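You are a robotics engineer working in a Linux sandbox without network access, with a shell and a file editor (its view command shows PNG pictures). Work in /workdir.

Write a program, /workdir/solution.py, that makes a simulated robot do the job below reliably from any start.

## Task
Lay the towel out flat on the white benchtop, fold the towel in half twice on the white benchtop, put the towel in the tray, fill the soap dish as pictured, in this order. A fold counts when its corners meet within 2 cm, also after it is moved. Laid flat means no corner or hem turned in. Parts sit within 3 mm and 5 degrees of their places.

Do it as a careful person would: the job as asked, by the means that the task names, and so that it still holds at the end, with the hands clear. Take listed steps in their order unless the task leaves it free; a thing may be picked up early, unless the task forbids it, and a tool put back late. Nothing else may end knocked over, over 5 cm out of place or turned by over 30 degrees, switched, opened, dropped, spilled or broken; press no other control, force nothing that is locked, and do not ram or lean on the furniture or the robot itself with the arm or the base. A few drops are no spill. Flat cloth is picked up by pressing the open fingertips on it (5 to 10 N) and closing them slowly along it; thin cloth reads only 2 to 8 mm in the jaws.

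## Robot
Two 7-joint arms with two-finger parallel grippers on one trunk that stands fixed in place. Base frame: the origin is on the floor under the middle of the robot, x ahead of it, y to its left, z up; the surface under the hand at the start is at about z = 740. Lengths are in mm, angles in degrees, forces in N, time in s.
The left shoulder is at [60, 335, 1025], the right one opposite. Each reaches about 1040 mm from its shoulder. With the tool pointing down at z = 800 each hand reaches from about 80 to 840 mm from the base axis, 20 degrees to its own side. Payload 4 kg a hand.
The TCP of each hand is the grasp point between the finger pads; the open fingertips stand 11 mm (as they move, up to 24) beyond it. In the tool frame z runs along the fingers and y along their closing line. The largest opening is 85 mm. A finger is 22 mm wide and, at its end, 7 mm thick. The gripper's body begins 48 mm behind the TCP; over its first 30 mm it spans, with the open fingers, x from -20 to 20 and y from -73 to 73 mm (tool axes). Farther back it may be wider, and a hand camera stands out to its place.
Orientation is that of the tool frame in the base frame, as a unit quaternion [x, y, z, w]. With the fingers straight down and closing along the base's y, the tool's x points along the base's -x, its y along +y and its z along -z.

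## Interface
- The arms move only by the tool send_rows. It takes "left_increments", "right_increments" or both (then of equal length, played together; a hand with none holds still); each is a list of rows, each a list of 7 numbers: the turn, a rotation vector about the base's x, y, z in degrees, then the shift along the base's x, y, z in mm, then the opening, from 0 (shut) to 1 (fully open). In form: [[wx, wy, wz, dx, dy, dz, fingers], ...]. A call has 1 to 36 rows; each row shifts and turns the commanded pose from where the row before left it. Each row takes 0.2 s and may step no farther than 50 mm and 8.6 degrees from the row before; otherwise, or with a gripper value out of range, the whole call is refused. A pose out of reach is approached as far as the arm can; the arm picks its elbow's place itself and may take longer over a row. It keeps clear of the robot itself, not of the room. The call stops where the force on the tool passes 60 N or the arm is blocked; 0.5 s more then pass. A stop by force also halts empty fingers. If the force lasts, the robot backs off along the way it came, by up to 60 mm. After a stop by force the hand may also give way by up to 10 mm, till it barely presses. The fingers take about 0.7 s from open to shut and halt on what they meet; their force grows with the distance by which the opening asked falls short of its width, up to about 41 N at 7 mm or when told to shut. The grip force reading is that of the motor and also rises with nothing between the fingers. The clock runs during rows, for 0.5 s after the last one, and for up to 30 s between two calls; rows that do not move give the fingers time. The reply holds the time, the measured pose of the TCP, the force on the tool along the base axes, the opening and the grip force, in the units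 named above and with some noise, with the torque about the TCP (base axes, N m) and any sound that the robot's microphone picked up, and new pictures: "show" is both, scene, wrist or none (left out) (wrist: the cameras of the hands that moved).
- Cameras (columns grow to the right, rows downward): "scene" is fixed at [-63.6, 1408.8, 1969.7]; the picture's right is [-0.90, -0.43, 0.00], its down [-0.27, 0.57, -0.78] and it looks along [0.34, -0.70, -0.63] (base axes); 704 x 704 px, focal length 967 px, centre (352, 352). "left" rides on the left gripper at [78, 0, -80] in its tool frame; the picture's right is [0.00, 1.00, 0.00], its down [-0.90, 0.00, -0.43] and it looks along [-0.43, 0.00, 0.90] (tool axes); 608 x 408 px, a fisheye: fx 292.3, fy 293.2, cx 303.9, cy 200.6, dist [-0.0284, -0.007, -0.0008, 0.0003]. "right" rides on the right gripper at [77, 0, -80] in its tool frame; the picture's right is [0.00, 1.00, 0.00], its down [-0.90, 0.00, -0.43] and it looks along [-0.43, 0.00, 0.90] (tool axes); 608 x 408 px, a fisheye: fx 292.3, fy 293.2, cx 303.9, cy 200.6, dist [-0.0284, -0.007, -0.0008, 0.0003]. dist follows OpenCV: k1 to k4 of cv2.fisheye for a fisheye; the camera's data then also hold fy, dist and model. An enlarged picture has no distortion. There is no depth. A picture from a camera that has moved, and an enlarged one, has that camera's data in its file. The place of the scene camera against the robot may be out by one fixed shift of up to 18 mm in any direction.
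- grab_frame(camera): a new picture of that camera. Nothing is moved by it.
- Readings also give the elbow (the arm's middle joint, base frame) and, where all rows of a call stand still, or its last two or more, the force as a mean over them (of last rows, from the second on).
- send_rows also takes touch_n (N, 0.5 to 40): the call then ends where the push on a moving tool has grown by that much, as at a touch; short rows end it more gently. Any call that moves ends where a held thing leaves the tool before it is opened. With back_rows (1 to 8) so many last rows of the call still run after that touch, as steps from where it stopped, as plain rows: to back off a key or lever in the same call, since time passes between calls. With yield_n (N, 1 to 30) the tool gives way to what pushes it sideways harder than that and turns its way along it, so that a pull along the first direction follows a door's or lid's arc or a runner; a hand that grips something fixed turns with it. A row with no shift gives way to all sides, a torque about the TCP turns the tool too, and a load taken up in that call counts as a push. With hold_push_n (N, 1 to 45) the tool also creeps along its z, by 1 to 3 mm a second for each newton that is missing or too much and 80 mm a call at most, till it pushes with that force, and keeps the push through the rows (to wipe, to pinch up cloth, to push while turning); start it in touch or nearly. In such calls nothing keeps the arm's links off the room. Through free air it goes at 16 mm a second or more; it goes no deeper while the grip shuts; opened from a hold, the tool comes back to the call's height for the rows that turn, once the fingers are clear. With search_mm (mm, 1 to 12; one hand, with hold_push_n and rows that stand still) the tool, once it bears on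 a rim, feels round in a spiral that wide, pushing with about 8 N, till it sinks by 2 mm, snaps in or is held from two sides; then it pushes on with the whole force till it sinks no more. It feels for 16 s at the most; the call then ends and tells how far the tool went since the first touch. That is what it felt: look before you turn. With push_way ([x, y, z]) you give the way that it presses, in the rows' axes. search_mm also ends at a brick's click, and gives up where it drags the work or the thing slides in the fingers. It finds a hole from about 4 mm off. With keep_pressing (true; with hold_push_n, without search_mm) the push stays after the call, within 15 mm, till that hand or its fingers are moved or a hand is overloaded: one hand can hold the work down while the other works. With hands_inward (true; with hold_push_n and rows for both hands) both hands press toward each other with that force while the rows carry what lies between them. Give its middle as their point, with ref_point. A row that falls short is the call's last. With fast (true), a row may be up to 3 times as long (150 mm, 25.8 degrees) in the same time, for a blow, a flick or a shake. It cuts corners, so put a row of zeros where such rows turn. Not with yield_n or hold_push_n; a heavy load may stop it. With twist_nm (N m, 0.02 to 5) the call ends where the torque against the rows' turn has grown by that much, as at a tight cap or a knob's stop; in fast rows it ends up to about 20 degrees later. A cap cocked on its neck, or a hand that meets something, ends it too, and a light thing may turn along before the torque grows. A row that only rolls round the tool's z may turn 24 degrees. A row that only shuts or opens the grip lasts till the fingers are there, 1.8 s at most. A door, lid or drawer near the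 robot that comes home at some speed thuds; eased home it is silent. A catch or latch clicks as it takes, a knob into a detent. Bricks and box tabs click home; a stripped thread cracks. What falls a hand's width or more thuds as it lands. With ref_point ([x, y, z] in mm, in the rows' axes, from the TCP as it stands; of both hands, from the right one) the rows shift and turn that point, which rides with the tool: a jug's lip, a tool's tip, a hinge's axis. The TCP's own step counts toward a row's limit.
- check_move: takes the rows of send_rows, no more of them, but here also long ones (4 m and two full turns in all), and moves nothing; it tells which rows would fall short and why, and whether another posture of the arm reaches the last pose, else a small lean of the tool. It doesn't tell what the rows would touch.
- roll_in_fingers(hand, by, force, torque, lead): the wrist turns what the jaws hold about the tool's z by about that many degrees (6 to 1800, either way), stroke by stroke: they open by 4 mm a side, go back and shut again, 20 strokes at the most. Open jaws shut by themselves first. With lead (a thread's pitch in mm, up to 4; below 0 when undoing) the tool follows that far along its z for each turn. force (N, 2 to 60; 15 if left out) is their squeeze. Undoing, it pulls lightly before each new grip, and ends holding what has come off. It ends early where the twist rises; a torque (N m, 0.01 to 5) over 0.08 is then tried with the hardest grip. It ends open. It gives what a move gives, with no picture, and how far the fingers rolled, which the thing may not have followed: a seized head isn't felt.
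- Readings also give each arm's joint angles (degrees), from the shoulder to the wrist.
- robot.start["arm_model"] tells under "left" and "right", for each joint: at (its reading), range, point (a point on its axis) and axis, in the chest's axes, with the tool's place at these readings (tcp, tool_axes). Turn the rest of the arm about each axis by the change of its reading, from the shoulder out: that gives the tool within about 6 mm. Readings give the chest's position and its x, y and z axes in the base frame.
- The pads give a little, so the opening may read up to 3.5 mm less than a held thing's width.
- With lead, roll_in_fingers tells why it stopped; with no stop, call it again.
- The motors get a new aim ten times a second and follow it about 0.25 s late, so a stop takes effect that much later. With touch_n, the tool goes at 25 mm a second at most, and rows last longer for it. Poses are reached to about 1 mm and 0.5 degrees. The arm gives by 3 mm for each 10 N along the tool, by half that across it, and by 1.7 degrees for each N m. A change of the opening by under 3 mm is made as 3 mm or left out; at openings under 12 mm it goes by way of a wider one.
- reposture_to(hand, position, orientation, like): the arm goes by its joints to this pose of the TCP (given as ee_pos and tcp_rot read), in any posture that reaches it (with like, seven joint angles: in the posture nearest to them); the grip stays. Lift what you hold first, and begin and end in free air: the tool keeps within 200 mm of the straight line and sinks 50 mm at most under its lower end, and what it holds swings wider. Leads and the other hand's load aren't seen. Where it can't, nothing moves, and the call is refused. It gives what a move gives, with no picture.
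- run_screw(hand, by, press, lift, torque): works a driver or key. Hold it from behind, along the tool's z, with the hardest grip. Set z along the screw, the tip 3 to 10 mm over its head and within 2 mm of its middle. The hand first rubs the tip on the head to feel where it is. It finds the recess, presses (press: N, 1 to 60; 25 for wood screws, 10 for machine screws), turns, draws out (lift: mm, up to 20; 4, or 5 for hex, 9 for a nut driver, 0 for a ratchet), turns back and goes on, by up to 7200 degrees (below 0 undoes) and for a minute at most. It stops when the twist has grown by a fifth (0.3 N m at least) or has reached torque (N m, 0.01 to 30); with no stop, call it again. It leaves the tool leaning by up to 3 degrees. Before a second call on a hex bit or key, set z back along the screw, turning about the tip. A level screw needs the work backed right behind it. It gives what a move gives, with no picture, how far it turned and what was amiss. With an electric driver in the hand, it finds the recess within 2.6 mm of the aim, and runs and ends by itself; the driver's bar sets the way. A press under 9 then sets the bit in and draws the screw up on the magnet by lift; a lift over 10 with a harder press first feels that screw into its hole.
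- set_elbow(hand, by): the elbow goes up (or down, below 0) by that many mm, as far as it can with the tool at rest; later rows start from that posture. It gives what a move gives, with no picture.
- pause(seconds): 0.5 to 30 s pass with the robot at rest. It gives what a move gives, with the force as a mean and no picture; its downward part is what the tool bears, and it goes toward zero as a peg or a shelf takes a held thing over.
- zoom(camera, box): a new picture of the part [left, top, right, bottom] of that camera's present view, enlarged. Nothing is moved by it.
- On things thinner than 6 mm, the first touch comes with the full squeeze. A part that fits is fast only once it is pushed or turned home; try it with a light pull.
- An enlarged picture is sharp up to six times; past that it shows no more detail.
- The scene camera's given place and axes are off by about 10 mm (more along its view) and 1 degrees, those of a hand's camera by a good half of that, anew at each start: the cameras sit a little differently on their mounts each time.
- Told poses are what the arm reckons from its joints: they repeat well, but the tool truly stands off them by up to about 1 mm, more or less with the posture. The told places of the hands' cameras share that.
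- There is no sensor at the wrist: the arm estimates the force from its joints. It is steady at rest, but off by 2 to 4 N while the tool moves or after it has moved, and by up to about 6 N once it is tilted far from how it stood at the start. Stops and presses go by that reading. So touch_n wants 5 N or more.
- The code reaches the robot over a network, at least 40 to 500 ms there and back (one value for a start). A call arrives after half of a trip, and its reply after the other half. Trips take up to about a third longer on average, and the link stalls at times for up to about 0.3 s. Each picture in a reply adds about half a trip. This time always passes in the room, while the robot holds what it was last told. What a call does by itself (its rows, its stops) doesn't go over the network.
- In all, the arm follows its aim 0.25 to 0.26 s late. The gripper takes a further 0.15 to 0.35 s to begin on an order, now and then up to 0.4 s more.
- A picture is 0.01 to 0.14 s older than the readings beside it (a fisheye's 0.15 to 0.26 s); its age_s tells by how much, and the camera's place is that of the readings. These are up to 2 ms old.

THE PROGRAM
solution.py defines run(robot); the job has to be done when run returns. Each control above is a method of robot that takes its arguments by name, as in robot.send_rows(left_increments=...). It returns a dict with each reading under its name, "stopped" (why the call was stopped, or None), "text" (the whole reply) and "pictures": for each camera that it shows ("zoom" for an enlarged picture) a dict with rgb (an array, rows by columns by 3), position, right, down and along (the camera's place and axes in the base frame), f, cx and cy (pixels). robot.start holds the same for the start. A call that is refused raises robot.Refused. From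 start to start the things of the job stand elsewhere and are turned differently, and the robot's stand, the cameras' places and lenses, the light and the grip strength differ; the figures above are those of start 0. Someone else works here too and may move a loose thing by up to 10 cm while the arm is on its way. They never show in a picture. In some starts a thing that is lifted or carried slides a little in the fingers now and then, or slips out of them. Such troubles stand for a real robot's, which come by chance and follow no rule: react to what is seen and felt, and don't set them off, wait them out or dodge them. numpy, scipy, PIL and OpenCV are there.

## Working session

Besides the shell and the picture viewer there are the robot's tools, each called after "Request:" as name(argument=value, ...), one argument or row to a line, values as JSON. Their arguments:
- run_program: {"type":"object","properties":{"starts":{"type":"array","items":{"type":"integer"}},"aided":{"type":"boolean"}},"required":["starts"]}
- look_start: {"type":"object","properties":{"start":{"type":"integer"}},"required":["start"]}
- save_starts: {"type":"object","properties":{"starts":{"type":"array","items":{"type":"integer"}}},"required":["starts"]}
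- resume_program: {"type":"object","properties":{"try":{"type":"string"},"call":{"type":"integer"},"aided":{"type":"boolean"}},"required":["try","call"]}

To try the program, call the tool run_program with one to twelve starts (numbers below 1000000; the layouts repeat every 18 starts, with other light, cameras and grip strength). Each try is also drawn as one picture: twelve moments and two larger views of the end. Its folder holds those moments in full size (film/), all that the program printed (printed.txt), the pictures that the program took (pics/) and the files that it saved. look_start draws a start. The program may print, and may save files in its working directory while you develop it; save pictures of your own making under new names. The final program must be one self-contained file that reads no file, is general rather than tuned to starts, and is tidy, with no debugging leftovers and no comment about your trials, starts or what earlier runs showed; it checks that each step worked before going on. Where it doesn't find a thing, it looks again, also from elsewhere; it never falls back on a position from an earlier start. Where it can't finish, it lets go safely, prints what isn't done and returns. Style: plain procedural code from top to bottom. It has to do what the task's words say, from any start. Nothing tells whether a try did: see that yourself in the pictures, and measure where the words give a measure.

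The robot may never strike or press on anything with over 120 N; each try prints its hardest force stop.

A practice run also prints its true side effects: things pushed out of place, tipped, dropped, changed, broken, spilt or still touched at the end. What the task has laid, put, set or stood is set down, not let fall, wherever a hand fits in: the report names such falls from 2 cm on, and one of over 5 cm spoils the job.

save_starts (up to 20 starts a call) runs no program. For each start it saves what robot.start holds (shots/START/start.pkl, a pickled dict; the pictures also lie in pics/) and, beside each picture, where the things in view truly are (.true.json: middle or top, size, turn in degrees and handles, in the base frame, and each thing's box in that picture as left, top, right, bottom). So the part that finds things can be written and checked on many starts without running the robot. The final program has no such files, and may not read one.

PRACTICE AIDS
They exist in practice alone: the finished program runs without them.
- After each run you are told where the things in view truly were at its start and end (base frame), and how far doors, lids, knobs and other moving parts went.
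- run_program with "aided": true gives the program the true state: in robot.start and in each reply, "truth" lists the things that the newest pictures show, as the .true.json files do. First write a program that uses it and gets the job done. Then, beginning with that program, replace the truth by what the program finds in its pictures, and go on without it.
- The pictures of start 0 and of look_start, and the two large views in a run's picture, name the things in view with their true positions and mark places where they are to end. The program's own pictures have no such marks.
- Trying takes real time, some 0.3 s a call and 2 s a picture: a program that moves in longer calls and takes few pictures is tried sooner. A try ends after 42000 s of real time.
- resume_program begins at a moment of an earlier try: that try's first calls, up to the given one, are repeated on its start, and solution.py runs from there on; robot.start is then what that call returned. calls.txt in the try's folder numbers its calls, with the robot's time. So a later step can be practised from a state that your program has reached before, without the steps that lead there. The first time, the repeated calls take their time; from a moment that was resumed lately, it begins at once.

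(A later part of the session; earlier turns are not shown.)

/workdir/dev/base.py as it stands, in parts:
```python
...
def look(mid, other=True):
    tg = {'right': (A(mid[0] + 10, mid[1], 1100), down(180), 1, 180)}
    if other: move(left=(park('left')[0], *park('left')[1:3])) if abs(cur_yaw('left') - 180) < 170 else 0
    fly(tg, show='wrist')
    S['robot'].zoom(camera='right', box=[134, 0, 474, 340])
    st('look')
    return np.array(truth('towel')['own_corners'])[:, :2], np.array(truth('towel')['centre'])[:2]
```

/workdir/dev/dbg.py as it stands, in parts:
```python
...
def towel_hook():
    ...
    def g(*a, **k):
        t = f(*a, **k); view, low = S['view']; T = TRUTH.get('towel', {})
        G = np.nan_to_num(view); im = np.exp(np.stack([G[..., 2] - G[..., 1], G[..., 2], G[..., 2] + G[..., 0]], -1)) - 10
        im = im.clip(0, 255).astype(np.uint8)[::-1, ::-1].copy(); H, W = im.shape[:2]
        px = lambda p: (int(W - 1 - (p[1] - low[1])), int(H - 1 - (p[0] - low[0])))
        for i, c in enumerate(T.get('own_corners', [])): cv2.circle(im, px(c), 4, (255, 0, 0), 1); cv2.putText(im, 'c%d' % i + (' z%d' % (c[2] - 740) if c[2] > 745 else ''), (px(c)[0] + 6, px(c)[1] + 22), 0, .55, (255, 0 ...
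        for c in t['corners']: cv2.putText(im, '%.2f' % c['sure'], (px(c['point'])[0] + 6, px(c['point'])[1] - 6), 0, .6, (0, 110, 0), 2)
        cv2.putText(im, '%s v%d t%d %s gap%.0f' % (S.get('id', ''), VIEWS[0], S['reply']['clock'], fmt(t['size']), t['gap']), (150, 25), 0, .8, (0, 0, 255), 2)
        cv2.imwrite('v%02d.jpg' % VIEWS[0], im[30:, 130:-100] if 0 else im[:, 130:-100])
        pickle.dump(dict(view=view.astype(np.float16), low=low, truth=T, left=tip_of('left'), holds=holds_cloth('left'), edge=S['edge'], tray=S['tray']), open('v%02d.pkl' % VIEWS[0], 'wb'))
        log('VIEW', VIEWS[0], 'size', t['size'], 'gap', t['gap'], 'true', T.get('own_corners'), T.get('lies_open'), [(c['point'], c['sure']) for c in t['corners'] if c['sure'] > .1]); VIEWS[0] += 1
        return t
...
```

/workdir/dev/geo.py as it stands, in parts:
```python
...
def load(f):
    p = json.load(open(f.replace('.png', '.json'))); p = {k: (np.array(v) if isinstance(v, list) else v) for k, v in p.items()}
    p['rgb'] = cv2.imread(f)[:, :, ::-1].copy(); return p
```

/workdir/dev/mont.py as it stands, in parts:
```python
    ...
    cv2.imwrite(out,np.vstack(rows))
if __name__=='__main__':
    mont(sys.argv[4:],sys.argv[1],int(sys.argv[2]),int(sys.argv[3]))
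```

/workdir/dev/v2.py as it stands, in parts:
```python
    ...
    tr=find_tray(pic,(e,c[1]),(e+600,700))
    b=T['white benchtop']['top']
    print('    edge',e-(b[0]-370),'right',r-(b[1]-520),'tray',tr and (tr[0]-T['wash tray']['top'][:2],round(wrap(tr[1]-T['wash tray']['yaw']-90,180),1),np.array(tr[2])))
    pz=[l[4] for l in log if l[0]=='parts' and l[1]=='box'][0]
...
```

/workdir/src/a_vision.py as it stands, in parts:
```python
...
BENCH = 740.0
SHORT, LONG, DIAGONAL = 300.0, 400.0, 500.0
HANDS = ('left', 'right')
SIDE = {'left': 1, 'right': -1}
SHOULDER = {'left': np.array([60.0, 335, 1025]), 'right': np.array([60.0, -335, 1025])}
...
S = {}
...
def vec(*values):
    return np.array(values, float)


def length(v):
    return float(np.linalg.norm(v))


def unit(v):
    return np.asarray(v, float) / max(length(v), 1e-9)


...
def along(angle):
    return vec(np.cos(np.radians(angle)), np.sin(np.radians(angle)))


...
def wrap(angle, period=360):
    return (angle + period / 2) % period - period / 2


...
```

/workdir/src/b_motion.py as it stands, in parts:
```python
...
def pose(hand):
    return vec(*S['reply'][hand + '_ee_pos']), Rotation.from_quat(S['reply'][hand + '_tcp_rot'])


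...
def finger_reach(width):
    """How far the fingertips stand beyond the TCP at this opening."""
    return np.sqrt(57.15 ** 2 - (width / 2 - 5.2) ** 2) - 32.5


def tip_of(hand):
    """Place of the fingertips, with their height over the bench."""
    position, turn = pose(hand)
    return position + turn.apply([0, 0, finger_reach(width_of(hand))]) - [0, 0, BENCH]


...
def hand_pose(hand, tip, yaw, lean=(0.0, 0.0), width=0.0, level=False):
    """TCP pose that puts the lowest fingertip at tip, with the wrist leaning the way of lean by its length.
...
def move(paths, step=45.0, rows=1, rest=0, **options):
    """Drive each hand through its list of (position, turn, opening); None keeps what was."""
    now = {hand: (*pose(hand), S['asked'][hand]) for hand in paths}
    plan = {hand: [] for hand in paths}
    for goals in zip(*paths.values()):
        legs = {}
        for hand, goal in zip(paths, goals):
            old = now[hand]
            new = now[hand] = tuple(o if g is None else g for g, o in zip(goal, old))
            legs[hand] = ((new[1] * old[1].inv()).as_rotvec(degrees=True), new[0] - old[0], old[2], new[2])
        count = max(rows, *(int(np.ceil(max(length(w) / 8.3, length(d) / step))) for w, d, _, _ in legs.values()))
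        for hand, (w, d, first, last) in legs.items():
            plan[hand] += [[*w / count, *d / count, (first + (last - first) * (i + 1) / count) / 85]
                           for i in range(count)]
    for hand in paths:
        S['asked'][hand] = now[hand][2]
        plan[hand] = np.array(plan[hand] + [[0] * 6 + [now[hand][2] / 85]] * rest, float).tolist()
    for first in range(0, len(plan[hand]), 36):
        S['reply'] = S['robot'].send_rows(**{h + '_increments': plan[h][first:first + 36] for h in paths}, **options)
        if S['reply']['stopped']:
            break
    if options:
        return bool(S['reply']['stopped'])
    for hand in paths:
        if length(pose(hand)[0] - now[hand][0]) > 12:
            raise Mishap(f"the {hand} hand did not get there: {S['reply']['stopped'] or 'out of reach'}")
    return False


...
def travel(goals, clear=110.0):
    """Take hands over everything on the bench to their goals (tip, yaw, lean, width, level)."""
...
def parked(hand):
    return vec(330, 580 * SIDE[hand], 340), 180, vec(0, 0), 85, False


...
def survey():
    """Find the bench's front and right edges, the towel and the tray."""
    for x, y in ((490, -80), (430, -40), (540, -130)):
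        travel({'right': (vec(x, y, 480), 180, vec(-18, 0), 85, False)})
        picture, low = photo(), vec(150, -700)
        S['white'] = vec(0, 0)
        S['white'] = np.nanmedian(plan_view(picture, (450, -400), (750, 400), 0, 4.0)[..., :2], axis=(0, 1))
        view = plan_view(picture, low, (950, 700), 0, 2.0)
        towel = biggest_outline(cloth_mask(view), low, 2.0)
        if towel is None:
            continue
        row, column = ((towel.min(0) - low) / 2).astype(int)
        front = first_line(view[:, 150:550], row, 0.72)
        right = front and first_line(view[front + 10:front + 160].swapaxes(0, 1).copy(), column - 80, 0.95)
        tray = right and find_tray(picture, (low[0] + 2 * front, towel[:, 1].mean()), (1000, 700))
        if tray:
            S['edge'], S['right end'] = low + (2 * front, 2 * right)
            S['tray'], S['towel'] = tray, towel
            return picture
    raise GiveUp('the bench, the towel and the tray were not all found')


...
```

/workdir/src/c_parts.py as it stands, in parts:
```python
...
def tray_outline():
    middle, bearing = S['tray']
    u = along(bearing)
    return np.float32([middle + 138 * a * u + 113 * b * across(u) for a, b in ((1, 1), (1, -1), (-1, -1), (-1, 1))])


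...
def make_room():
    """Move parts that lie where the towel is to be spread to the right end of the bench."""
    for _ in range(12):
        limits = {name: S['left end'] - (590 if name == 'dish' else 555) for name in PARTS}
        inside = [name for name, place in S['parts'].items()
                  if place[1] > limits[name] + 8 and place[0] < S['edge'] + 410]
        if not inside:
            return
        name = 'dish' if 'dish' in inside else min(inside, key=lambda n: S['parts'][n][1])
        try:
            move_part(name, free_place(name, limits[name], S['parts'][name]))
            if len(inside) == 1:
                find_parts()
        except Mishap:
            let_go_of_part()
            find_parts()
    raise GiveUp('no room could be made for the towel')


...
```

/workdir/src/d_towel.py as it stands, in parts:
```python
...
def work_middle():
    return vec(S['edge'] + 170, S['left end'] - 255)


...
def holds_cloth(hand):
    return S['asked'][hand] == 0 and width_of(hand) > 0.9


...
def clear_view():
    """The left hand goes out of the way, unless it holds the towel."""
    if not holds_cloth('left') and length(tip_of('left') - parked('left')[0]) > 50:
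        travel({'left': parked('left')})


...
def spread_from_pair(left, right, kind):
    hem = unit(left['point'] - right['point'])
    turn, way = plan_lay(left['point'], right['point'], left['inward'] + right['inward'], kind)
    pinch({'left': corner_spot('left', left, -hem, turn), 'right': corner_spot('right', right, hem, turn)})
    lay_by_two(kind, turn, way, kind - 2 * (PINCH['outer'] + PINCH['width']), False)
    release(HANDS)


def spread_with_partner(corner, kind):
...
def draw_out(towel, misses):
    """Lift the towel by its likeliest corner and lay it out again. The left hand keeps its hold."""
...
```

```bash
cd /workdir; cat > dev/mock.py <<'EOF'
import pickle, json, sys, glob
src=''.join(open(f).read() for f in sorted(glob.glob('src/*.py')))
exec(src)
class Mock:
    class Refused(Exception): pass
    def __init__(s,k):
        s.start=pickle.load(open(f'shots/{k}/start.pkl','rb')); s.t=0; s.worst=0; s.near=999; s.lean=0; s.minx=999
        s.P={h:hand_pose(h,(400,300*SIDE[h],300),180) for h in HANDS}; s.w={h:85. for h in HANDS}
    def reply(s,stopped=None):
        r=dict(stopped=stopped,clock=s.t)
        for h in HANDS: r[h+'_ee_pos']=list(s.P[h][0]); r[h+'_tcp_rot']=list(s.P[h][1].as_quat()); r[h+'_width']=max(s.w[h],4)
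        return r
    def send_rows(s,**k):
        n=len(k.get('left_increments') or k.get('right_increments')); assert 1<=n<=36
        for i in range(n):
            s.t+=.2
            for h in HANDS:
                if h+'_increments' not in k: continue
                r=np.array(k[h+'_increments'][i]); assert length(r[:3])<=8.6 and length(r[3:6])<=50 and 0<=r[6]<=1,r
                p,R=s.P[h]; p=p+r[3:6]; R=Rotation.from_rotvec(r[:3],degrees=True)*R; s.P[h]=(p,R); s.w[h]=85*r[6]
                wr=p-R.apply([0,0,310]); s.worst=max(s.worst,length(wr-SHOULDER[h])); s.lean=max(s.lean,np.degrees(np.arccos(-R.as_matrix()[2,2].clip(-1,1)))); s.minx=min(s.minx,wr[0])
                if 'touch_n' in k and r[5]<0 and (p+R.apply([0,0,finger_reach(s.w[h])]))[2]<BENCH+4: return s.reply('touch')
            seg=[[s.P[h][0]-s.P[h][1].apply([0,0,d]) for d in (0,100,200,310)] for h in HANDS]
            s.near=min(s.near,min(length(a-b) for a in seg[0] for b in seg[1]))
        s.t+=.5
        return s.reply()
def corner(p,a,b): return dict(point=np.array(p,float),legs=(along(a),along(b)),inward=unit(along(a)+along(b)),sure=1.)
def setup(k):
    T={t['name']:t for t in json.load(open(f'shots/{k}/pics/000_scene.true.json'))['things']}
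    for f in ('left','right'): T.update({t['name']:t for t in json.load(open(f'shots/{k}/pics/000_{f}.true.json'))['things']})
    S.clear(); S['edge']=T['white benchtop']['top'][0]-375; m=Mock(k)
    S.update(robot=m,reply=m.reply(),asked={h:85. for h in HANDS},parts={},fitted=[],held=None)
    S['tray']=(vec(*T['wash tray']['top'][:2]),wrap(T['wash tray']['yaw']+90,180)); S['left end']=float(tray_outline()[:,1].min()); S['right end']=T['white benchtop']['top'][1]-525
    return m,T
def rep(m,tag):
    o='%s r%.0f n%.0f l%.0f x%.0f'%(tag,m.worst,m.near,m.lean,m.minx); m.worst=0; m.near=999; m.lean=0; m.minx=999; return o
if __name__=='__main__':
  for k in range(18):
    m,T=setup(k); M=work_middle(); o=[]
    travel({h:parked(h) for h in HANDS})
    c=np.array(T['towel']['own_corners'][0][:2])
    draw_out(dict(corners=[corner(c,180,90)]),0); o.append(rep(m,'one'))
    if not holds_cloth('left'): draw_out(dict(corners=[corner(M+(0,100),-45,-135)]),0)
    A=tip_of('left')[:2]; look=lambda: travel({'right':(vec(M[0]-50,M[1],320),180,vec(-13,0),85,False)})
    look(); spread_with_partner(corner(A+(0,-470),45,135),DIAGONAL); o.append(rep(m,'diag'))
    A=tip_of('left')[:2]; look(); spread_with_partner(corner(A+(-225,-300),53,-37),LONG); o.append(rep(m,'long'))
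    clear_view(); look(); spread_from_pair(corner(M+(150,200),180,-90),corner(M+(150,-200),180,90),LONG); o.append(rep(m,'far'))
    clear_view(); look(); spread_from_pair(corner(M+(-150,200),0,-90),corner(M+(-150,-200),0,90),LONG); o.append(rep(m,'near'))
    clear_view(); look(); draw_out(dict(corners=[corner(M+(0,100),-45,-135)]),0); A=tip_of('left')[:2]; look()
    spread_with_partner(corner(A+(-80,-270),74,-16),SHORT); o.append(rep(m,'short'))
    clear_view(); look(); spread_from_pair(corner(M+(150,205),180,-90),corner(M+(-150,200),0,-90),SHORT); o.append(rep(m,'shortL'))
    print(k,int(S['edge']),int(M[1]),' | '.join(o),int(m.t))
EOF
python dev/mock.py
```

```text
0 375 -54 one r706 n400 l45 x330 | diag r704 n293 l36 x330 | long r704 n213 l38 x248 | far r658 n301 l20 x330 | near r700 n301 l24 x330 | short r703 n194 l61 x330 | shortL r702 n191 l58 x330 211
1 425 -160 one r705 n350 l62 x330 | diag r704 n293 l47 x330 | long r704 n213 l49 x298 | far r700 n301 l20 x330 | near r701 n301 l37 x330 | short r703 n187 l62 x330 | shortL r703 n187 l45 x330 218
2 325 -136 one r704 n306 l50 x330 | diag r703 n293 l33 x330 | long r703 n213 l36 x198 | far r658 n301 l20 x310 | near r702 n301 l22 x330 | short r703 n194 l50 x330 | shortL r702 n195 l33 x330 217
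3 375 -157 one r702 n318 l57 x330 | diag r706 n293 l40 x330 | long r704 n213 l43 x248 | far r702 n301 l20 x330 | near r702 n301 l30 x330 | short r703 n194 l57 x330 | shortL r703 n193 l39 x330 217
4 275 -68 one r704 n346 l40 x329 | diag r702 n293 l24 x323 | long r702 n213 l26 x148 | far r594 n301 l20 x260 | near r648 n301 l20 x309 | short r703 n194 l40 x309 | shortL r699 n195 l34 x323 219
5 225 -125 one r703 n280 l43 x291 | diag r698 n293 l22 x273 | long r703 n213 l24 x98 | far r591 n301 l20 x210 | near r637 n301 l20 x259 | short r703 n194 l43 x259 | shortL r674 n195 l31 x273 220
6 375 -87 one r704 n373 l49 x330 | diag r706 n293 l37 x330 | long r704 n213 l38 x248 | far r671 n301 l20 x330 | near r700 n301 l26 x330 | short r703 n190 l49 x330 | shortL r703 n194 l42 x330 216
7 375 3 one r704 n450 l40 x330 | diag r705 n293 l34 x330 | long r705 n213 l37 x248 | far r642 n301 l20 x330 | near r701 n301 l21 x330 | short r703 n196 l54 x330 | shortL r703 n194 l51 x330 211
8 375 -53 one r705 n401 l46 x330 | diag r704 n293 l36 x330 | long r704 n213 l38 x248 | far r658 n301 l20 x330 | near r700 n301 l24 x330 | short r703 n194 l61 x330 | shortL r703 n191 l57 x330 211
9 375 36 one r703 n478 l37 x330 | diag r705 n293 l33 x330 | long r703 n213 l38 x248 | far r652 n301 l20 x330 | near r700 n301 l23 x330 | short r702 n196 l50 x330 | shortL r699 n196 l47 x330 211
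10 325 -48 one r704 n383 l41 x330 | diag r704 n293 l30 x330 | long r706 n213 l31 x198 | far r620 n301 l20 x310 | near r679 n301 l20 x330 | short r703 n197 l55 x330 | shortL r703 n197 l51 x330 211
11 325 -39 one r705 n390 l40 x330 | diag r704 n293 l29 x330 | long r703 n213 l31 x198 | far r617 n301 l20 x310 | near r676 n301 l20 x330 | short r702 n197 l54 x330 | shortL r702 n197 l50 x330 211
12 325 -164 one r704 n284 l54 x330 | diag r703 n293 l35 x330 | long r703 n213 l38 x198 | far r672 n301 l20 x310 | near r699 n301 l25 x330 | short r703 n194 l54 x330 | shortL r701 n194 l34 x330 216
13 325 -165 one r705 n282 l54 x330 | diag r702 n293 l35 x330 | long r703 n213 l38 x198 | far r673 n301 l20 x310 | near r700 n301 l25 x330 | short r703 n194 l54 x330 | shortL r702 n194 l34 x330 216
14 275 -102 one r706 n316 l43 x326 | diag r701 n293 l26 x323 | long r704 n213 l28 x148 | far r609 n301 l20 x260 | near r662 n301 l20 x309 | short r702 n194 l43 x309 | shortL r698 n195 l31 x323 215
15 325 43 one r706 n465 l32 x330 | diag r702 n293 l27 x330 | long r703 n213 l33 x198 | far r618 n301 l20 x310 | near r678 n301 l20 x330 | short r702 n197 l45 x330 | shortL r703 n197 l41 x330 215
16 225 -49 one r704 n353 l34 x301 | diag r685 n293 l20 x273 | long r696 n213 l20 x98 | far r555 n301 l20 x210 | near r605 n301 l20 x259 | short r701 n197 l46 x259 | shortL r700 n197 l42 x267 214
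17 325 -159 one r703 n288 l53 x330 | diag r705 n293 l34 x330 | long r703 n213 l37 x198 | far r669 n301 l20 x310 | near r703 n301 l24 x330 | short r701 n194 l53 x330 | shortL r702 n194 l34 x330 215
```

Request:
run_program(
  starts=[0,1,2,3,4,5,6,7,8,9,10,11],
  aided=true,
)

```text
start 0: the program ran to its end; ended at 229 s after 125 calls; force stops 0; side effects: none; picture: runs/009_start0/film.png
truly, at the start (base frame, mm): towel middle [573.0, 41.0, 762.0], its own corners [[672.0, 36.0, 743.0], [551.0, -56.0, 743.0], [566.0, -57.0, 761.0], [598.0, 165.0, 743.0]], 28% lying open; white benchtop top [750.0, 60.0, 740.0], turned -90.0 degrees; wash tray top [683.0, 357.0, 746.0], turned -68.0 degrees; soap dish middle [700.0, -226.0, 765.0], turned -168.0 degrees; drain grid middle [556.0, -166.0, 746.0], turned -150.0 degrees; loofah pad middle [593.0, -311.0, 745.0], turned -32.0 degrees; round soap middle [602.0, -409.0, 748.0], turned -165.0 degrees; dish lid middle [429.0, -406.0, 754.0], turned 177.0 degrees; turmeric carton middle [500.0, -615.0, 749.0], turned -82.0 degrees
truly, at the end (base frame, mm): towel middle [573.0, 41.0, 762.0], its own corners [[672.0, 36.0, 743.0], [551.0, -56.0, 743.0], [566.0, -57.0, 761.0], [598.0, 165.0, 743.0]], 28% lying open; white benchtop top [750.0, 60.0, 740.0], turned -90.0 degrees; wash tray top [683.0, 357.0, 746.0], turned -68.0 degrees; soap dish middle [684.0, -421.0, 765.0], turned -176.0 degrees; drain grid middle [508.0, -422.0, 746.0], turned -150.0 degrees; loofah pad middle [525.0, -358.0, 745.0], turned -32.0 degrees; round soap middle [602.0, -409.0, 748.0], turned -165.0 degrees; dish lid middle [429.0, -406.0, 754.0], turned 177.0 degrees
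truly, parts that move: gift box left front ear turns from 90 (shut) to 0 (open) degrees: -0 at the start, -0 to -0 on the way, -0 at the end; gift box left side turns from 90 (shut) to 0 (open) degrees: -0 at the start, -0 to -0 on the way, -0 at the end; gift box left back ear turns from 90 (shut) to 0 (open) degrees: 0 at the start, 0 to 0 on the way, 0 at the end; gift box front wall turns from 90 (shut) to 0 (open) degrees: -0 at the start, -0 to -0 on the way, -0 at the end; gift box wall top turns from 90 (shut) to 0 (open) degrees: -0 at the start, -0 to -0 on the way, -0 at the end; gift box left lid wing turns from 90 (shut) to 0 (open) degrees: 0 at the start, 0 to 0 on the way, 0 at the end
solution.py:529: RuntimeWarning: invalid value encountered in arccos
  tilt = max(np.degrees(np.arccos(-hand_pose('right', (*place, 60), yaw, level=True)[1].as_matrix()[2, 2]))
UnboundLocalError("cannot access local variable 'u' where it is not associated with a value")

start 1: the program ran to its end; ended at 116 s after 72 calls; force stops 0; side effects: none; picture: runs/009_start1/film.png
truly, at the start (base frame, mm): towel middle [638.0, -118.0, 762.0], its own corners [[730.0, -81.0, 743.0], [652.0, -208.0, 743.0], [657.0, -240.0, 783.0], [617.0, 2.0, 743.0]], 29% lying open; white benchtop top [800.0, -90.0, 740.0], turned -90.0 degrees; wash tray top [644.0, 234.0, 746.0], turned -102.0 degrees; soap dish middle [564.0, -445.0, 765.0], turned 85.0 degrees; drain grid middle [585.0, -558.0, 746.0], turned 167.0 degrees; loofah pad middle [475.0, -479.0, 745.0], turned 103.0 degrees; round soap middle [538.0, -302.0, 748.0], turned -24.0 degrees; dish lid middle [702.0, -426.0, 754.0], turned -110.0 degrees; turmeric carton middle [550.0, -765.0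, 749.0], turned -82.0 degrees; peel carton middle [650.0, -760.0, 749.0], turned -100.0 degrees; rosewater carton middle [740.0, -765.0, 749.0], turned -86.0 degrees; tray middle [644.0, 234.0, 754.0], turned -102.0 degrees
truly, at the end (base frame, mm): towel middle [638.0, -118.0, 762.0], its own corners [[730.0, -81.0, 743.0], [652.0, -208.0, 743.0], [657.0, -240.0, 783.0], [617.0, 2.0, 743.0]], 29% lying open; white benchtop top [800.0, -90.0, 740.0], turned -90.0 degrees; wash tray top [644.0, 234.0, 746.0], turned -102.0 degrees; soap dish middle [491.0, -572.0, 765.0], turned 85.0 degrees; drain grid middle [585.0, -558.0, 746.0], turned 167.0 degrees; loofah pad middle [475.0, -479.0, 745.0], turned 103.0 degrees; round soap middle [651.0, -483.0, 748.0], turned -25.0 degrees; dish lid middle [701.0, -572.0, 754.0], turned -110.0 degrees
truly, parts that move: gift box left front ear turns from 90 (shut) to 0 (open) degrees: -0 at the start, -0 to -0 on the way, -0 at the end; gift box left side turns from 90 (shut) to 0 (open) degrees: -0 at the start, -0 to -0 on the way, -0 at the end; gift box left back ear turns from 90 (shut) to 0 (open) degrees: 0 at the start, 0 to 0 on the way, 0 at the end; gift box left lid wing turns from 90 (shut) to 0 (open) degrees: 0 at the start, 0 to 0 on the way, 0 at the end
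solution.py:529: RuntimeWarning: invalid value encountered in arccos
  tilt = max(np.degrees(np.arccos(-hand_pose('right', (*place, 60), yaw, level=True)[1].as_matrix()[2, 2]))
UnboundLocalError("cannot access local variable 'u' where it is not associated with a value")

start 2: the program ran to its end; ended at 132 s after 85 calls; force stops 0; side effects: none; picture: runs/009_start2/film.png
truly, at the start (base frame, mm): towel middle [572.0, -6.0, 761.0], its own corners [[667.0, 21.0, 743.0], [579.0, -104.0, 743.0], [599.0, -100.0, 763.0], [563.0, 114.0, 743.0]], 28% lying open; white benchtop top [700.0, -40.0, 740.0], turned -90.0 degrees; wash tray top [537.0, 276.0, 746.0], turned -67.0 degrees; soap dish middle [557.0, -476.0, 765.0], turned -8.0 degrees; drain grid middle [571.0, -345.0, 746.0], turned -15.0 degrees; loofah pad middle [706.0, -421.0, 745.0], turned 107.0 degrees; round soap middle [469.0, -370.0, 748.0], turned -76.0 degrees; dish lid middle [672.0, -212.0, 754.0], turned -82.0 degrees; tray middle [537.0, 276.0, 754.0], turned -67.0 degrees; peel carton middle [550.0, -710.0, 749.0], turned -100.0 degrees; turmeric carton middle [450.0, -715.0, 749.0], turned -82.0 degrees; rosewater carton middle [640.0, -715.0, 749.0], turned -86.0 degrees; soap leaflet middle [928.0, -286.0, 873.0], turned -92.0 degrees
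truly, at the end (base frame, mm): towel middle [572.0, -6.0, 761.0], its own corners [[667.0, 21.0, 743.0], [579.0, -104.0, 743.0], [599.0, -100.0, 763.0], [563.0, 114.0, 743.0]], 28% lying open; white benchtop top [700.0, -40.0, 740.0], turned -90.0 degrees; wash tray top [537.0, 276.0, 746.0], turned -67.0 degrees; soap dish middle [557.0, -476.0, 765.0], turned -8.0 degrees; drain grid middle [418.0, -441.0, 746.0], turned -15.0 degrees; loofah pad middle [465.0, -522.0, 745.0], turned 108.0 degrees; round soap middle [370.0, -522.0, 748.0], turned -76.0 degrees; dish lid middle [633.0, -524.0, 754.0], turned -83.0 degrees
truly, parts that move: gift box left front ear turns from 90 (shut) to 0 (open) degrees: -0 at the start, -0 to -0 on the way, -0 at the end; gift box left back ear turns from 90 (shut) to 0 (open) degrees: 0 at the start, 0 to 0 on the way, 0 at the end; gift box left lid wing turns from 90 (shut) to 0 (open) degrees: 0 at the start, 0 to 0 on the way, 0 at the end; gift box left side turns from 90 (shut) to 0 (open) degrees: -0 at the start, -0 to -0 on the way, -0 at the end; gift box inner wall turns from 90 (shut) to 0 (open) degrees: 0 at the start, 0 to 0 on the way, 0 at the end; gift box back wall turns from 90 (shut) to 0 (open) degrees: -0 at the start, -0 to -0 on the way, -0 at the end
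solution.py:529: RuntimeWarning: invalid value encountered in arccos
  tilt = max(np.degrees(np.arccos(-hand_pose('right', (*place, 60), yaw, level=True)[1].as_matrix()[2, 2]))
UnboundLocalError("cannot access local variable 'u' where it is not associated with a value")

start 3: the program ran to its end; ended at 125 s after 85 calls; force stops 0; side effects: none; picture: runs/009_start3/film.png
truly, at the start (base frame, mm): towel middle [570.0, 2.0, 762.0], its own corners [[670.0, 7.0, 743.0], [555.0, -94.0, 743.0], [570.0, -96.0, 765.0], [581.0, 116.0, 776.0]], 27% lying open; white benchtop top [750.0, -40.0, 740.0], turned -90.0 degrees; wash tray top [676.0, 229.0, 746.0], turned -82.0 degrees; soap dish middle [560.0, -292.0, 765.0], turned -167.0 degrees; drain grid middle [466.0, -234.0, 746.0], turned 11.0 degrees; loofah pad middle [623.0, -460.0, 745.0], turned -80.0 degrees; round soap middle [726.0, -305.0, 748.0], turned 103.0 degrees; dish lid middle [454.0, -419.0, 754.0], turned -148.0 degrees; turmeric carton middle [500.0, -715.0, 749.0], turned -82.0 degrees; tray middle [676.0, 229.0, 754.0], turned -82.0 degrees; peel carton middle [600.0, -710.0, 749.0], turned -100.0 degrees
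truly, at the end (base frame, mm): towel middle [570.0, 2.0, 762.0], its own corners [[670.0, 7.0, 743.0], [555.0, -94.0, 743.0], [570.0, -96.0, 765.0], [581.0, 116.0, 776.0]], 27% lying open; white benchtop top [750.0, -40.0, 740.0], turned -90.0 degrees; wash tray top [676.0, 229.0, 746.0], turned -82.0 degrees; soap dish middle [545.0, -523.0, 765.0], turned -167.0 degrees; drain grid middle [490.0, -465.0, 746.0], turned 11.0 degrees; loofah pad middle [623.0, -460.0, 745.0], turned -80.0 degrees; round soap middle [683.0, -521.0, 748.0], turned 103.0 degrees; dish lid middle [444.0, -523.0, 754.0], turned -148.0 degrees
truly, parts that move: gift box left side turns from 90 (shut) to 0 (open) degrees: -0 at the start, -0 to -0 on the way, -0 at the end; gift box left front ear turns from 90 (shut) to 0 (open) degrees: -0 at the start, -0 to -0 on the way, -0 at the end; gift box left back ear turns from 90 (shut) to 0 (open) degrees: 0 at the start, 0 to 0 on the way, 0 at the end; gift box left lid wing turns from 90 (shut) to 0 (open) degrees: 0 at the start, 0 to 0 on the way, 0 at the end; gift box inner wall turns from 90 (shut) to 0 (open) degrees: 0 at the start, 0 to 0 on the way, 0 at the end
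solution.py:529: RuntimeWarning: invalid value encountered in arccos
  tilt = max(np.degrees(np.arccos(-hand_pose('right', (*place, 60), yaw, level=True)[1].as_matrix()[2, 2]))
UnboundLocalError("cannot access local variable 'u' where it is not associated with a value")

start 4: the program ran to its end; ended at 161 s after 88 calls; force stops 0; side effects: none; picture: runs/009_start4/film.png
truly, at the start (base frame, mm): towel middle [469.0, 37.0, 762.0], its own corners [[564.0, 60.0, 743.0], [471.0, -60.0, 743.0], [497.0, -56.0, 761.0], [462.0, 155.0, 743.0]], 27% lying open; white benchtop top [650.0, 10.0, 740.0], turned -90.0 degrees; wash tray top [570.0, 315.0, 746.0], turned -97.0 degrees; soap dish middle [462.0, -431.0, 765.0], turned -179.0 degrees; drain grid middle [423.0, -299.0, 746.0], turned -110.0 degrees; loofah pad middle [412.0, -194.0, 745.0], turned -118.0 degrees; round soap middle [337.0, -400.0, 748.0], turned -180.0 degrees; dish lid middle [516.0, -206.0, 754.0], turned -80.0 degrees; peel carton middle [500.0, -660.0, 749.0], turned -100.0 degrees; rosewater carton middle [590.0, -665.0, 749.0], turned -86.0 degrees; turmeric carton middle [400.0, -665.0, 749.0], turned -82.0 degrees; soap leaflet middle [764.0, -229.0, 873.0], turned -107.0 degrees; tray middle [570.0, 315.0, 754.0], turned -97.0 degrees
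truly, at the end (base frame, mm): towel middle [469.0, 37.0, 762.0], its own corners [[564.0, 60.0, 743.0], [471.0, -60.0, 743.0], [497.0, -56.0, 761.0], [462.0, 155.0, 743.0]], 27% lying open; white benchtop top [650.0, 10.0, 740.0], turned -90.0 degrees; wash tray top [570.0, 315.0, 746.0], turned -97.0 degrees; soap dish middle [462.0, -431.0, 765.0], turned -179.0 degrees; drain grid middle [561.0, -471.0, 746.0], turned -109.0 degrees; loofah pad middle [376.0, -471.0, 745.0], turned -116.0 degrees; round soap middle [337.0, -400.0, 748.0], turned -180.0 degrees; dish lid middle [554.0, -373.0, 754.0], turned -80.0 degrees
truly, parts that move: gift box left front ear turns from 90 (shut) to 0 (open) degrees: -0 at the start, -0 to -0 on the way, -0 at the end; gift box left side turns from 90 (shut) to 0 (open) degrees: -0 at the start, -0 to -0 on the way, -0 at the end; gift box left back ear turns from 90 (shut) to 0 (open) degrees: 0 at the start, 0 to 0 on the way, 0 at the end; gift box left lid wing turns from 90 (shut) to 0 (open) degrees: 0 at the start, 0 to 0 on the way, 0 at the end; gift box back wall turns from 90 (shut) to 0 (open) degrees: -0 at the start, -0 to -0 on the way, -0 at the end; gift box front wall turns from 90 (shut) to 0 (open) degrees: -0 at the start, -0 to -0 on the way, -0 at the end; gift box inner wall turns from 90 (shut) to 0 (open) degrees: 0 at the start, 0 to 0 on the way, 0 at the end
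solution.py:529: RuntimeWarning: invalid value encountered in arccos
  tilt = max(np.degrees(np.arccos(-hand_pose('right', (*place, 60), yaw, level=True)[1].as_matrix()[2, 2]))
UnboundLocalError("cannot access local variable 'u' where it is not associated with a value")

start 5: the program ran to its end; ended at 130 s after 88 calls; force stops 0; side effects: none; picture: runs/009_start5/film.png
truly, at the start (base frame, mm): towel middle [444.0, 3.0, 761.0], its own corners [[529.0, 51.0, 743.0], [480.0, -93.0, 743.0], [486.0, -85.0, 765.0], [405.0, 118.0, 743.0]], 28% lying open; white benchtop top [600.0, -40.0, 740.0], turned -90.0 degrees; wash tray top [413.0, 274.0, 746.0], turned -105.0 degrees; soap dish middle [549.0, -282.0, 765.0], turned 89.0 degrees; drain grid middle [359.0, -417.0, 746.0], turned 43.0 degrees; loofah pad middle [379.0, -518.0, 745.0], turned 179.0 degrees; round soap middle [430.0, -201.0, 748.0], turned -87.0 degrees; dish lid middle [588.0, -427.0, 754.0], turned 133.0 degrees; tray middle [413.0, 274.0, 754.0], turned -105.0 degrees; soap leaflet middle [785.0, -239.0, 873.0], turned -83.0 degrees; rosewater carton middle [540.0, -715.0, 749.0], turned -86.0 degrees; peel carton middle [450.0, -710.0, 749.0], turned -100.0 degrees
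truly, at the end (base frame, mm): towel middle [444.0, 3.0, 761.0], its own corners [[529.0, 51.0, 743.0], [480.0, -93.0, 743.0], [486.0, -85.0, 765.0], [405.0, 118.0, 743.0]], 28% lying open; white benchtop top [600.0, -40.0, 740.0], turned -90.0 degrees; wash tray top [413.0, 274.0, 746.0], turned -105.0 degrees; soap dish middle [476.0, -522.0, 765.0], turned 86.0 degrees; drain grid middle [284.0, -523.0, 746.0], turned 42.0 degrees; loofah pad middle [379.0, -518.0, 745.0], turned 179.0 degrees; round soap middle [429.0, -434.0, 748.0], turned -87.0 degrees; dish lid middle [588.0, -427.0, 754.0], turned 133.0 degrees; cooler shelf middle [495.0, 755.0, 756.0], turned -90.0 degrees; shelf rest middle [495.0, 755.0, 746.0], turned -90.0 degrees; funnel middle [450.0, 835.0, 755.0], turned -90.0 degrees
truly, parts that move: gift box left back ear turns from 90 (shut) to 0 (open) degrees: 0 at the start, 0 to 0 on the way, 0 at the end; gift box left side turns from 90 (shut) to 0 (open) degrees: -0 at the start, -0 to -0 on the way, -0 at the end; gift box left lid wing turns from 90 (shut) to 0 (open) degrees: 0 at the start, 0 to 0 on the way, 0 at the end; gift box left front ear turns from 90 (shut) to 0 (open) degrees: -0 at the start, -0 to -0 on the way, -0 at the end
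solution.py:529: RuntimeWarning: invalid value encountered in arccos
  tilt = max(np.degrees(np.arccos(-hand_pose('right', (*place, 60), yaw, level=True)[1].as_matrix()[2, 2]))
UnboundLocalError("cannot access local variable 'u' where it is not associated with a value")

start 6: the program ran to its end; ended at 149 s after 85 calls; force stops 0; side effects: none; picture: runs/009_start6/film.png
truly, at the start (base frame, mm): towel middle [628.0, 61.0, 761.0], its own corners [[719.0, 104.0, 743.0], [655.0, -36.0, 743.0], [632.0, -87.0, 785.0], [596.0, 184.0, 743.0]], 32% lying open; white benchtop top [750.0, 10.0, 740.0], turned -90.0 degrees; wash tray top [618.0, 335.0, 746.0], turned -121.0 degrees; soap dish middle [649.0, -324.0, 765.0], turned 170.0 degrees; drain grid middle [617.0, -443.0, 746.0], turned 100.0 degrees; loofah pad middle [568.0, -223.0, 745.0], turned 173.0 degrees; round soap middle [499.0, -304.0, 748.0], turned 53.0 degrees; dish lid middle [769.0, -369.0, 754.0], turned 18.0 degrees; tray middle [618.0, 335.0, 754.0], turned -121.0 degrees
truly, at the end (base frame, mm): towel middle [628.0, 61.0, 761.0], its own corners [[719.0, 104.0, 743.0], [655.0, -36.0, 743.0], [632.0, -87.0, 785.0], [596.0, 184.0, 743.0]], 32% lying open; white benchtop top [750.0, 10.0, 740.0], turned -90.0 degrees; wash tray top [618.0, 335.0, 746.0], turned -121.0 degrees; soap dish middle [524.0, -471.0, 765.0], turned 170.0 degrees; drain grid middle [617.0, -443.0, 746.0], turned 100.0 degrees; loofah pad middle [681.0, -390.0, 745.0], turned 172.0 degrees; round soap middle [475.0, -392.0, 748.0], turned 56.0 degrees; dish lid middle [419.0, -473.0, 754.0], turned 18.0 degrees
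truly, parts that move: gift box left front ear turns from 90 (shut) to 0 (open) degrees: -0 at the start, -0 to -0 on the way, -0 at the end; gift box left side turns from 90 (shut) to 0 (open) degrees: -0 at the start, -0 to -0 on the way, -0 at the end; gift box left back ear turns from 90 (shut) to 0 (open) degrees: 0 at the start, 0 to 0 on the way, 0 at the end; gift box left lid wing turns from 90 (shut) to 0 (open) degrees: 0 at the start, 0 to 0 on the way, 0 at the end; gift box front wall turns from 90 (shut) to 0 (open) degrees: -0 at the start, -0 to -0 on the way, -0 at the end
solution.py:529: RuntimeWarning: invalid value encountered in arccos
  tilt = max(np.degrees(np.arccos(-hand_pose('right', (*place, 60), yaw, level=True)[1].as_matrix()[2, 2]))
UnboundLocalError("cannot access local variable 'u' where it is not associated with a value")

start 7: the program ran to its end; ended at 136 s after 88 calls; force stops 0; side effects: none; picture: runs/009_start7/film.png
truly, at the start (base frame, mm): towel middle [538.0, 117.0, 762.0], its own corners [[626.0, 158.0, 743.0], [564.0, 17.0, 743.0], [577.0, 29.0, 763.0], [507.0, 236.0, 743.0]], 28% lying open; white benchtop top [750.0, 60.0, 740.0], turned -90.0 degrees; wash tray top [700.0, 394.0, 746.0], turned -80.0 degrees; soap dish middle [433.0, -331.0, 765.0], turned -60.0 degrees; drain grid middle [525.0, -172.0, 746.0], turned 33.0 degrees; loofah pad middle [432.0, -90.0, 745.0], turned -179.0 degrees; round soap middle [586.0, -292.0, 748.0], turned -96.0 degrees; dish lid middle [808.0, -345.0, 754.0], turned 30.0 degrees; turmeric carton middle [500.0, -615.0, 749.0], turned -82.0 degrees; peel carton middle [600.0, -610.0, 749.0], turned -100.0 degrees; rosewater carton middle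 [690.0, -615.0, 749.0], turned -86.0 degrees
truly, at the end (base frame, mm): towel middle [538.0, 117.0, 762.0], its own corners [[626.0, 158.0, 743.0], [564.0, 17.0, 743.0], [577.0, 29.0, 763.0], [507.0, 236.0, 743.0]], 28% lying open; white benchtop top [750.0, 60.0, 740.0], turned -90.0 degrees; wash tray top [700.0, 394.0, 746.0], turned -80.0 degrees; soap dish middle [433.0, -331.0, 765.0], turned -60.0 degrees; drain grid middle [675.0, -423.0, 746.0], turned 34.0 degrees; loofah pad middle [477.0, -422.0, 745.0], turned -178.0 degrees; round soap middle [586.0, -422.0, 748.0], turned -96.0 degrees; dish lid middle [808.0, -345.0, 754.0], turned 30.0 degrees; soap leaflet middle [873.0, -28.0, 873.0], turned -82.0 degrees
truly, parts that move: gift box left front ear turns from 90 (shut) to 0 (open) degrees: -0 at the start, -0 to -0 on the way, -0 at the end; gift box left side turns from 90 (shut) to 0 (open) degrees: -0 at the start, -0 to -0 on the way, -0 at the end; gift box left back ear turns from 90 (shut) to 0 (open) degrees: 0 at the start, 0 to 0 on the way, 0 at the end; gift box left lid wing turns from 90 (shut) to 0 (open) degrees: 0 at the start, 0 to 0 on the way, 0 at the end; gift box front wall turns from 90 (shut) to 0 (open) degrees: -0 at the start, -0 to -0 on the way, -0 at the end; gift box back wall turns from 90 (shut) to 0 (open) degrees: -0 at the start, -0 to -0 on the way, -0 at the end
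solution.py:529: RuntimeWarning: invalid value encountered in arccos
  tilt = max(np.degrees(np.arccos(-hand_pose('right', (*place, 60), yaw, level=True)[1].as_matrix()[2, 2]))
UnboundLocalError("cannot access local variable 'u' where it is not associated with a value")

start 8: the program ran to its end; ended at 134 s after 88 calls; force stops 0; side effects: none; picture: runs/009_start8/film.png
truly, at the start (base frame, mm): towel middle [627.0, 94.0, 761.0], its own corners [[710.0, 154.0, 743.0], [662.0, 17.0, 743.0], [656.0, -52.0, 781.0], [583.0, 203.0, 743.0]], 32% lying open; white benchtop top [750.0, 60.0, 740.0], turned -90.0 degrees; wash tray top [628.0, 330.0, 746.0], turned -97.0 degrees; soap dish middle [550.0, -206.0, 765.0], turned -164.0 degrees; drain grid middle [468.0, -414.0, 746.0], turned 75.0 degrees; loofah pad middle [721.0, -208.0, 745.0], turned 13.0 degrees; round soap middle [518.0, -315.0, 748.0], turned 60.0 degrees; dish lid middle [656.0, -348.0, 754.0], turned -44.0 degrees; tray middle [628.0, 330.0, 754.0], turned -97.0 degrees; turmeric carton middle [500.0, -615.0, 749.0], turned -82.0 degrees
truly, at the end (base frame, mm): towel middle [627.0, 94.0, 761.0], its own corners [[710.0, 154.0, 743.0], [662.0, 17.0, 743.0], [656.0, -52.0, 781.0], [583.0, 203.0, 743.0]], 32% lying open; white benchtop top [750.0, 60.0, 740.0], turned -90.0 degrees; wash tray top [628.0, 330.0, 746.0], turned -97.0 degrees; soap dish middle [571.0, -422.0, 765.0], turned -164.0 degrees; drain grid middle [468.0, -414.0, 746.0], turned 75.0 degrees; loofah pad middle [621.0, -366.0, 745.0], turned 12.0 degrees; round soap middle [523.0, -367.0, 748.0], turned 60.0 degrees; dish lid middle [666.0, -421.0, 754.0], turned -40.0 degrees
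truly, parts that move: gift box left front ear turns from 90 (shut) to 0 (open) degrees: -0 at the start, -0 to -0 on the way, -0 at the end; gift box left side turns from 90 (shut) to 0 (open) degrees: -0 at the start, -0 to -0 on the way, -0 at the end; gift box left back ear turns from 90 (shut) to 0 (open) degrees: 0 at the start, 0 to 0 on the way, 0 at the end; gift box left lid wing turns from 90 (shut) to 0 (open) degrees: 0 at the start, 0 to 0 on the way, 0 at the end
solution.py:529: RuntimeWarning: invalid value encountered in arccos
  tilt = max(np.degrees(np.arccos(-hand_pose('right', (*place, 60), yaw, level=True)[1].as_matrix()[2, 2]))
UnboundLocalError("cannot access local variable 'u' where it is not associated with a value")

start 9: the program ran to its end; ended at 181 s after 117 calls; force stops 0; side effects: none; picture: runs/009_start9/film.png
truly, at the start (base frame, mm): towel middle [532.0, 142.0, 761.0], its own corners [[627.0, 171.0, 743.0], [537.0, 48.0, 743.0], [541.0, 39.0, 777.0], [523.0, 261.0, 743.0]], 28% lying open; white benchtop top [750.0, 110.0, 740.0], turned -90.0 degrees; wash tray top [634.0, 455.0, 746.0], turned -117.0 degrees; soap dish middle [430.0, -136.0, 765.0], turned 78.0 degrees; drain grid middle [479.0, -2.0, 746.0], turned 132.0 degrees; loofah pad middle [734.0, -177.0, 745.0], turned -62.0 degrees; round soap middle [481.0, -236.0, 748.0], turned 29.0 degrees; dish lid middle [599.0, -231.0, 754.0], turned 110.0 degrees
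truly, at the end (base frame, mm): towel middle [531.0, 141.0, 760.0], its own corners [[627.0, 171.0, 743.0], [537.0, 48.0, 743.0], [535.0, 20.0, 785.0], [523.0, 261.0, 743.0]], 29% lying open; white benchtop top [750.0, 110.0, 740.0], turned -90.0 degrees; wash tray top [634.0, 455.0, 746.0], turned -117.0 degrees; soap dish middle [427.0, -372.0, 765.0], turned 77.0 degrees; drain grid middle [483.0, -283.0, 746.0], turned 132.0 degrees; loofah pad middle [683.0, -284.0, 745.0], turned -57.0 degrees; round soap middle [530.0, -372.0, 748.0], turned 30.0 degrees; dish lid middle [629.0, -372.0, 754.0], turned 110.0 degrees
truly, parts that move: gift box left front ear turns from 90 (shut) to 0 (open) degrees: -0 at the start, -0 to -0 on the way, -0 at the end; gift box left side turns from 90 (shut) to 0 (open) degrees: -0 at the start, -0 to -0 on the way, -0 at the end; gift box left back ear turns from 90 (shut) to 0 (open) degrees: 0 at the start, 0 to 0 on the way, 0 at the end; gift box inner wall turns from 90 (shut) to 0 (open) degrees: 0 at the start, 0 to 0 on the way, 0 at the end; gift box wall top turns from 90 (shut) to 0 (open) degrees: -0 at the start, -0 to -0 on the way, -0 at the end; gift box left lid wing turns from 90 (shut) to 0 (open) degrees: 0 at the start, 0 to 0 on the way, 0 at the end; gift box front wall turns from 90 (shut) to 0 (open) degrees: -0 at the start, -0 to -0 on the way, -0 at the end
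solution.py:529: RuntimeWarning: invalid value encountered in arccos
  tilt = max(np.degrees(np.arccos(-hand_pose('right', (*place, 60), yaw, level=True)[1].as_matrix()[2, 2]))
UnboundLocalError("cannot access local variable 'u' where it is not associated with a value")

start 10: the program ran to its end; ended at 166 s after 117 calls; force stops 0; side effects: none; picture: runs/009_start10/film.png
truly, at the start (base frame, mm): towel middle [585.0, 63.0, 761.0], its own corners [[670.0, 107.0, 743.0], [614.0, -34.0, 743.0], [626.0, -21.0, 761.0], [547.0, 180.0, 743.0]], 28% lying open; white benchtop top [700.0, 60.0, 740.0], turned -90.0 degrees; wash tray top [538.0, 322.0, 746.0], turned -91.0 degrees; soap dish middle [629.0, -161.0, 765.0], turned -116.0 degrees; drain grid middle [469.0, -232.0, 746.0], turned 113.0 degrees; loofah pad middle [572.0, -299.0, 745.0], turned 134.0 degrees; round soap middle [486.0, -338.0, 748.0], turned -64.0 degrees; dish lid middle [412.0, -87.0, 754.0], turned -180.0 degrees; tray middle [538.0, 322.0, 754.0], turned -91.0 degrees
truly, at the end (base frame, mm): towel middle [585.0, 63.0, 761.0], its own corners [[670.0, 107.0, 743.0], [614.0, -34.0, 743.0], [626.0, -21.0, 761.0], [547.0, 180.0, 743.0]], 28% lying open; white benchtop top [700.0, 60.0, 740.0], turned -90.0 degrees; wash tray top [538.0, 322.0, 746.0], turned -91.0 degrees; soap dish middle [627.0, -422.0, 765.0], turned -116.0 degrees; drain grid middle [458.0, -357.0, 746.0], turned 113.0 degrees; loofah pad middle [522.0, -420.0, 745.0], turned 130.0 degrees; round soap middle [402.0, -421.0, 748.0], turned -66.0 degrees; dish lid middle [573.0, -357.0, 754.0], turned -180.0 degrees
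truly, parts that move: gift box left front ear turns from 90 (shut) to 0 (open) degrees: -0 at the start, -0 to -0 on the way, -0 at the end; gift box left side turns from 90 (shut) to 0 (open) degrees: -0 at the start, -0 to -0 on the way, -0 at the end; gift box left back ear turns from 90 (shut) to 0 (open) degrees: 0 at the start, 0 to 0 on the way, 0 at the end; gift box left lid wing turns from 90 (shut) to 0 (open) degrees: 0 at the start, 0 to 0 on the way, 0 at the end; gift box front wall turns from 90 (shut) to 0 (open) degrees: -0 at the start, -0 to -0 on the way, -0 at the end; gift box wall top turns from 90 (shut) to 0 (open) degrees: -0 at the start, -0 to -0 on the way, -0 at the end; gift box inner wall turns from 90 (shut) to 0 (open) degrees: 0 at the start, 0 to 0 on the way, 0 at the end
solution.py:529: RuntimeWarning: invalid value encountered in arccos
  tilt = max(np.degrees(np.arccos(-hand_pose('right', (*place, 60), yaw, level=True)[1].as_matrix()[2, 2]))
UnboundLocalError("cannot access local variable 'u' where it is not associated with a value")

start 11: the program ran to its end; ended at 93 s after 50 calls; force stops 0; side effects: none; picture: runs/009_start11/film.png
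truly, at the start (base frame, mm): towel middle [555.0, 72.0, 761.0], its own corners [[643.0, 117.0, 743.0], [581.0, -25.0, 743.0], [592.0, -16.0, 764.0], [519.0, 190.0, 743.0]], 28% lying open; white benchtop top [700.0, 60.0, 740.0], turned -90.0 degrees; wash tray top [580.0, 362.0, 746.0], turned -74.0 degrees; soap dish middle [647.0, -149.0, 765.0], turned -49.0 degrees; drain grid middle [446.0, -382.0, 746.0], turned 83.0 degrees; loofah pad middle [646.0, -265.0, 745.0], turned -111.0 degrees; round soap middle [506.0, -307.0, 748.0], turned 96.0 degrees; dish lid middle [531.0, -204.0, 754.0], turned -37.0 degrees; tray middle [580.0, 362.0, 754.0], turned -74.0 degrees
truly, at the end (base frame, mm): towel middle [555.0, 72.0, 761.0], its own corners [[643.0, 117.0, 743.0], [581.0, -25.0, 743.0], [592.0, -16.0, 764.0], [519.0, 190.0, 743.0]], 28% lying open; white benchtop top [700.0, 60.0, 740.0], turned -90.0 degrees; wash tray top [580.0, 362.0, 746.0], turned -74.0 degrees; soap dish middle [640.0, -277.0, 775.0], turned -47.0 degrees; drain grid middle [446.0, -382.0, 746.0], turned 83.0 degrees; loofah pad middle [642.0, -268.0, 745.0], turned -111.0 degrees; round soap middle [506.0, -307.0, 748.0], turned 96.0 degrees; dish lid middle [531.0, -204.0, 754.0], turned -37.0 degrees
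truly, parts that move: gift box left front ear turns from 90 (shut) to 0 (open) degrees: -0 at the start, -0 to -0 on the way, -0 at the end; gift box left side turns from 90 (shut) to 0 (open) degrees: -0 at the start, -0 to -0 on the way, -0 at the end; gift box left back ear turns from 90 (shut) to 0 (open) degrees: 0 at the start, 0 to 0 on the way, 0 at the end; gift box left lid wing turns from 90 (shut) to 0 (open) degrees: 0 at the start, 0 to 0 on the way, 0 at the end
solution.py:529: RuntimeWarning: invalid value encountered in arccos
  tilt = max(np.degrees(np.arccos(-hand_pose('right', (*place, 60), yaw, level=True)[1].as_matrix()[2, 2]))
GiveUp('not found: loofah')
```

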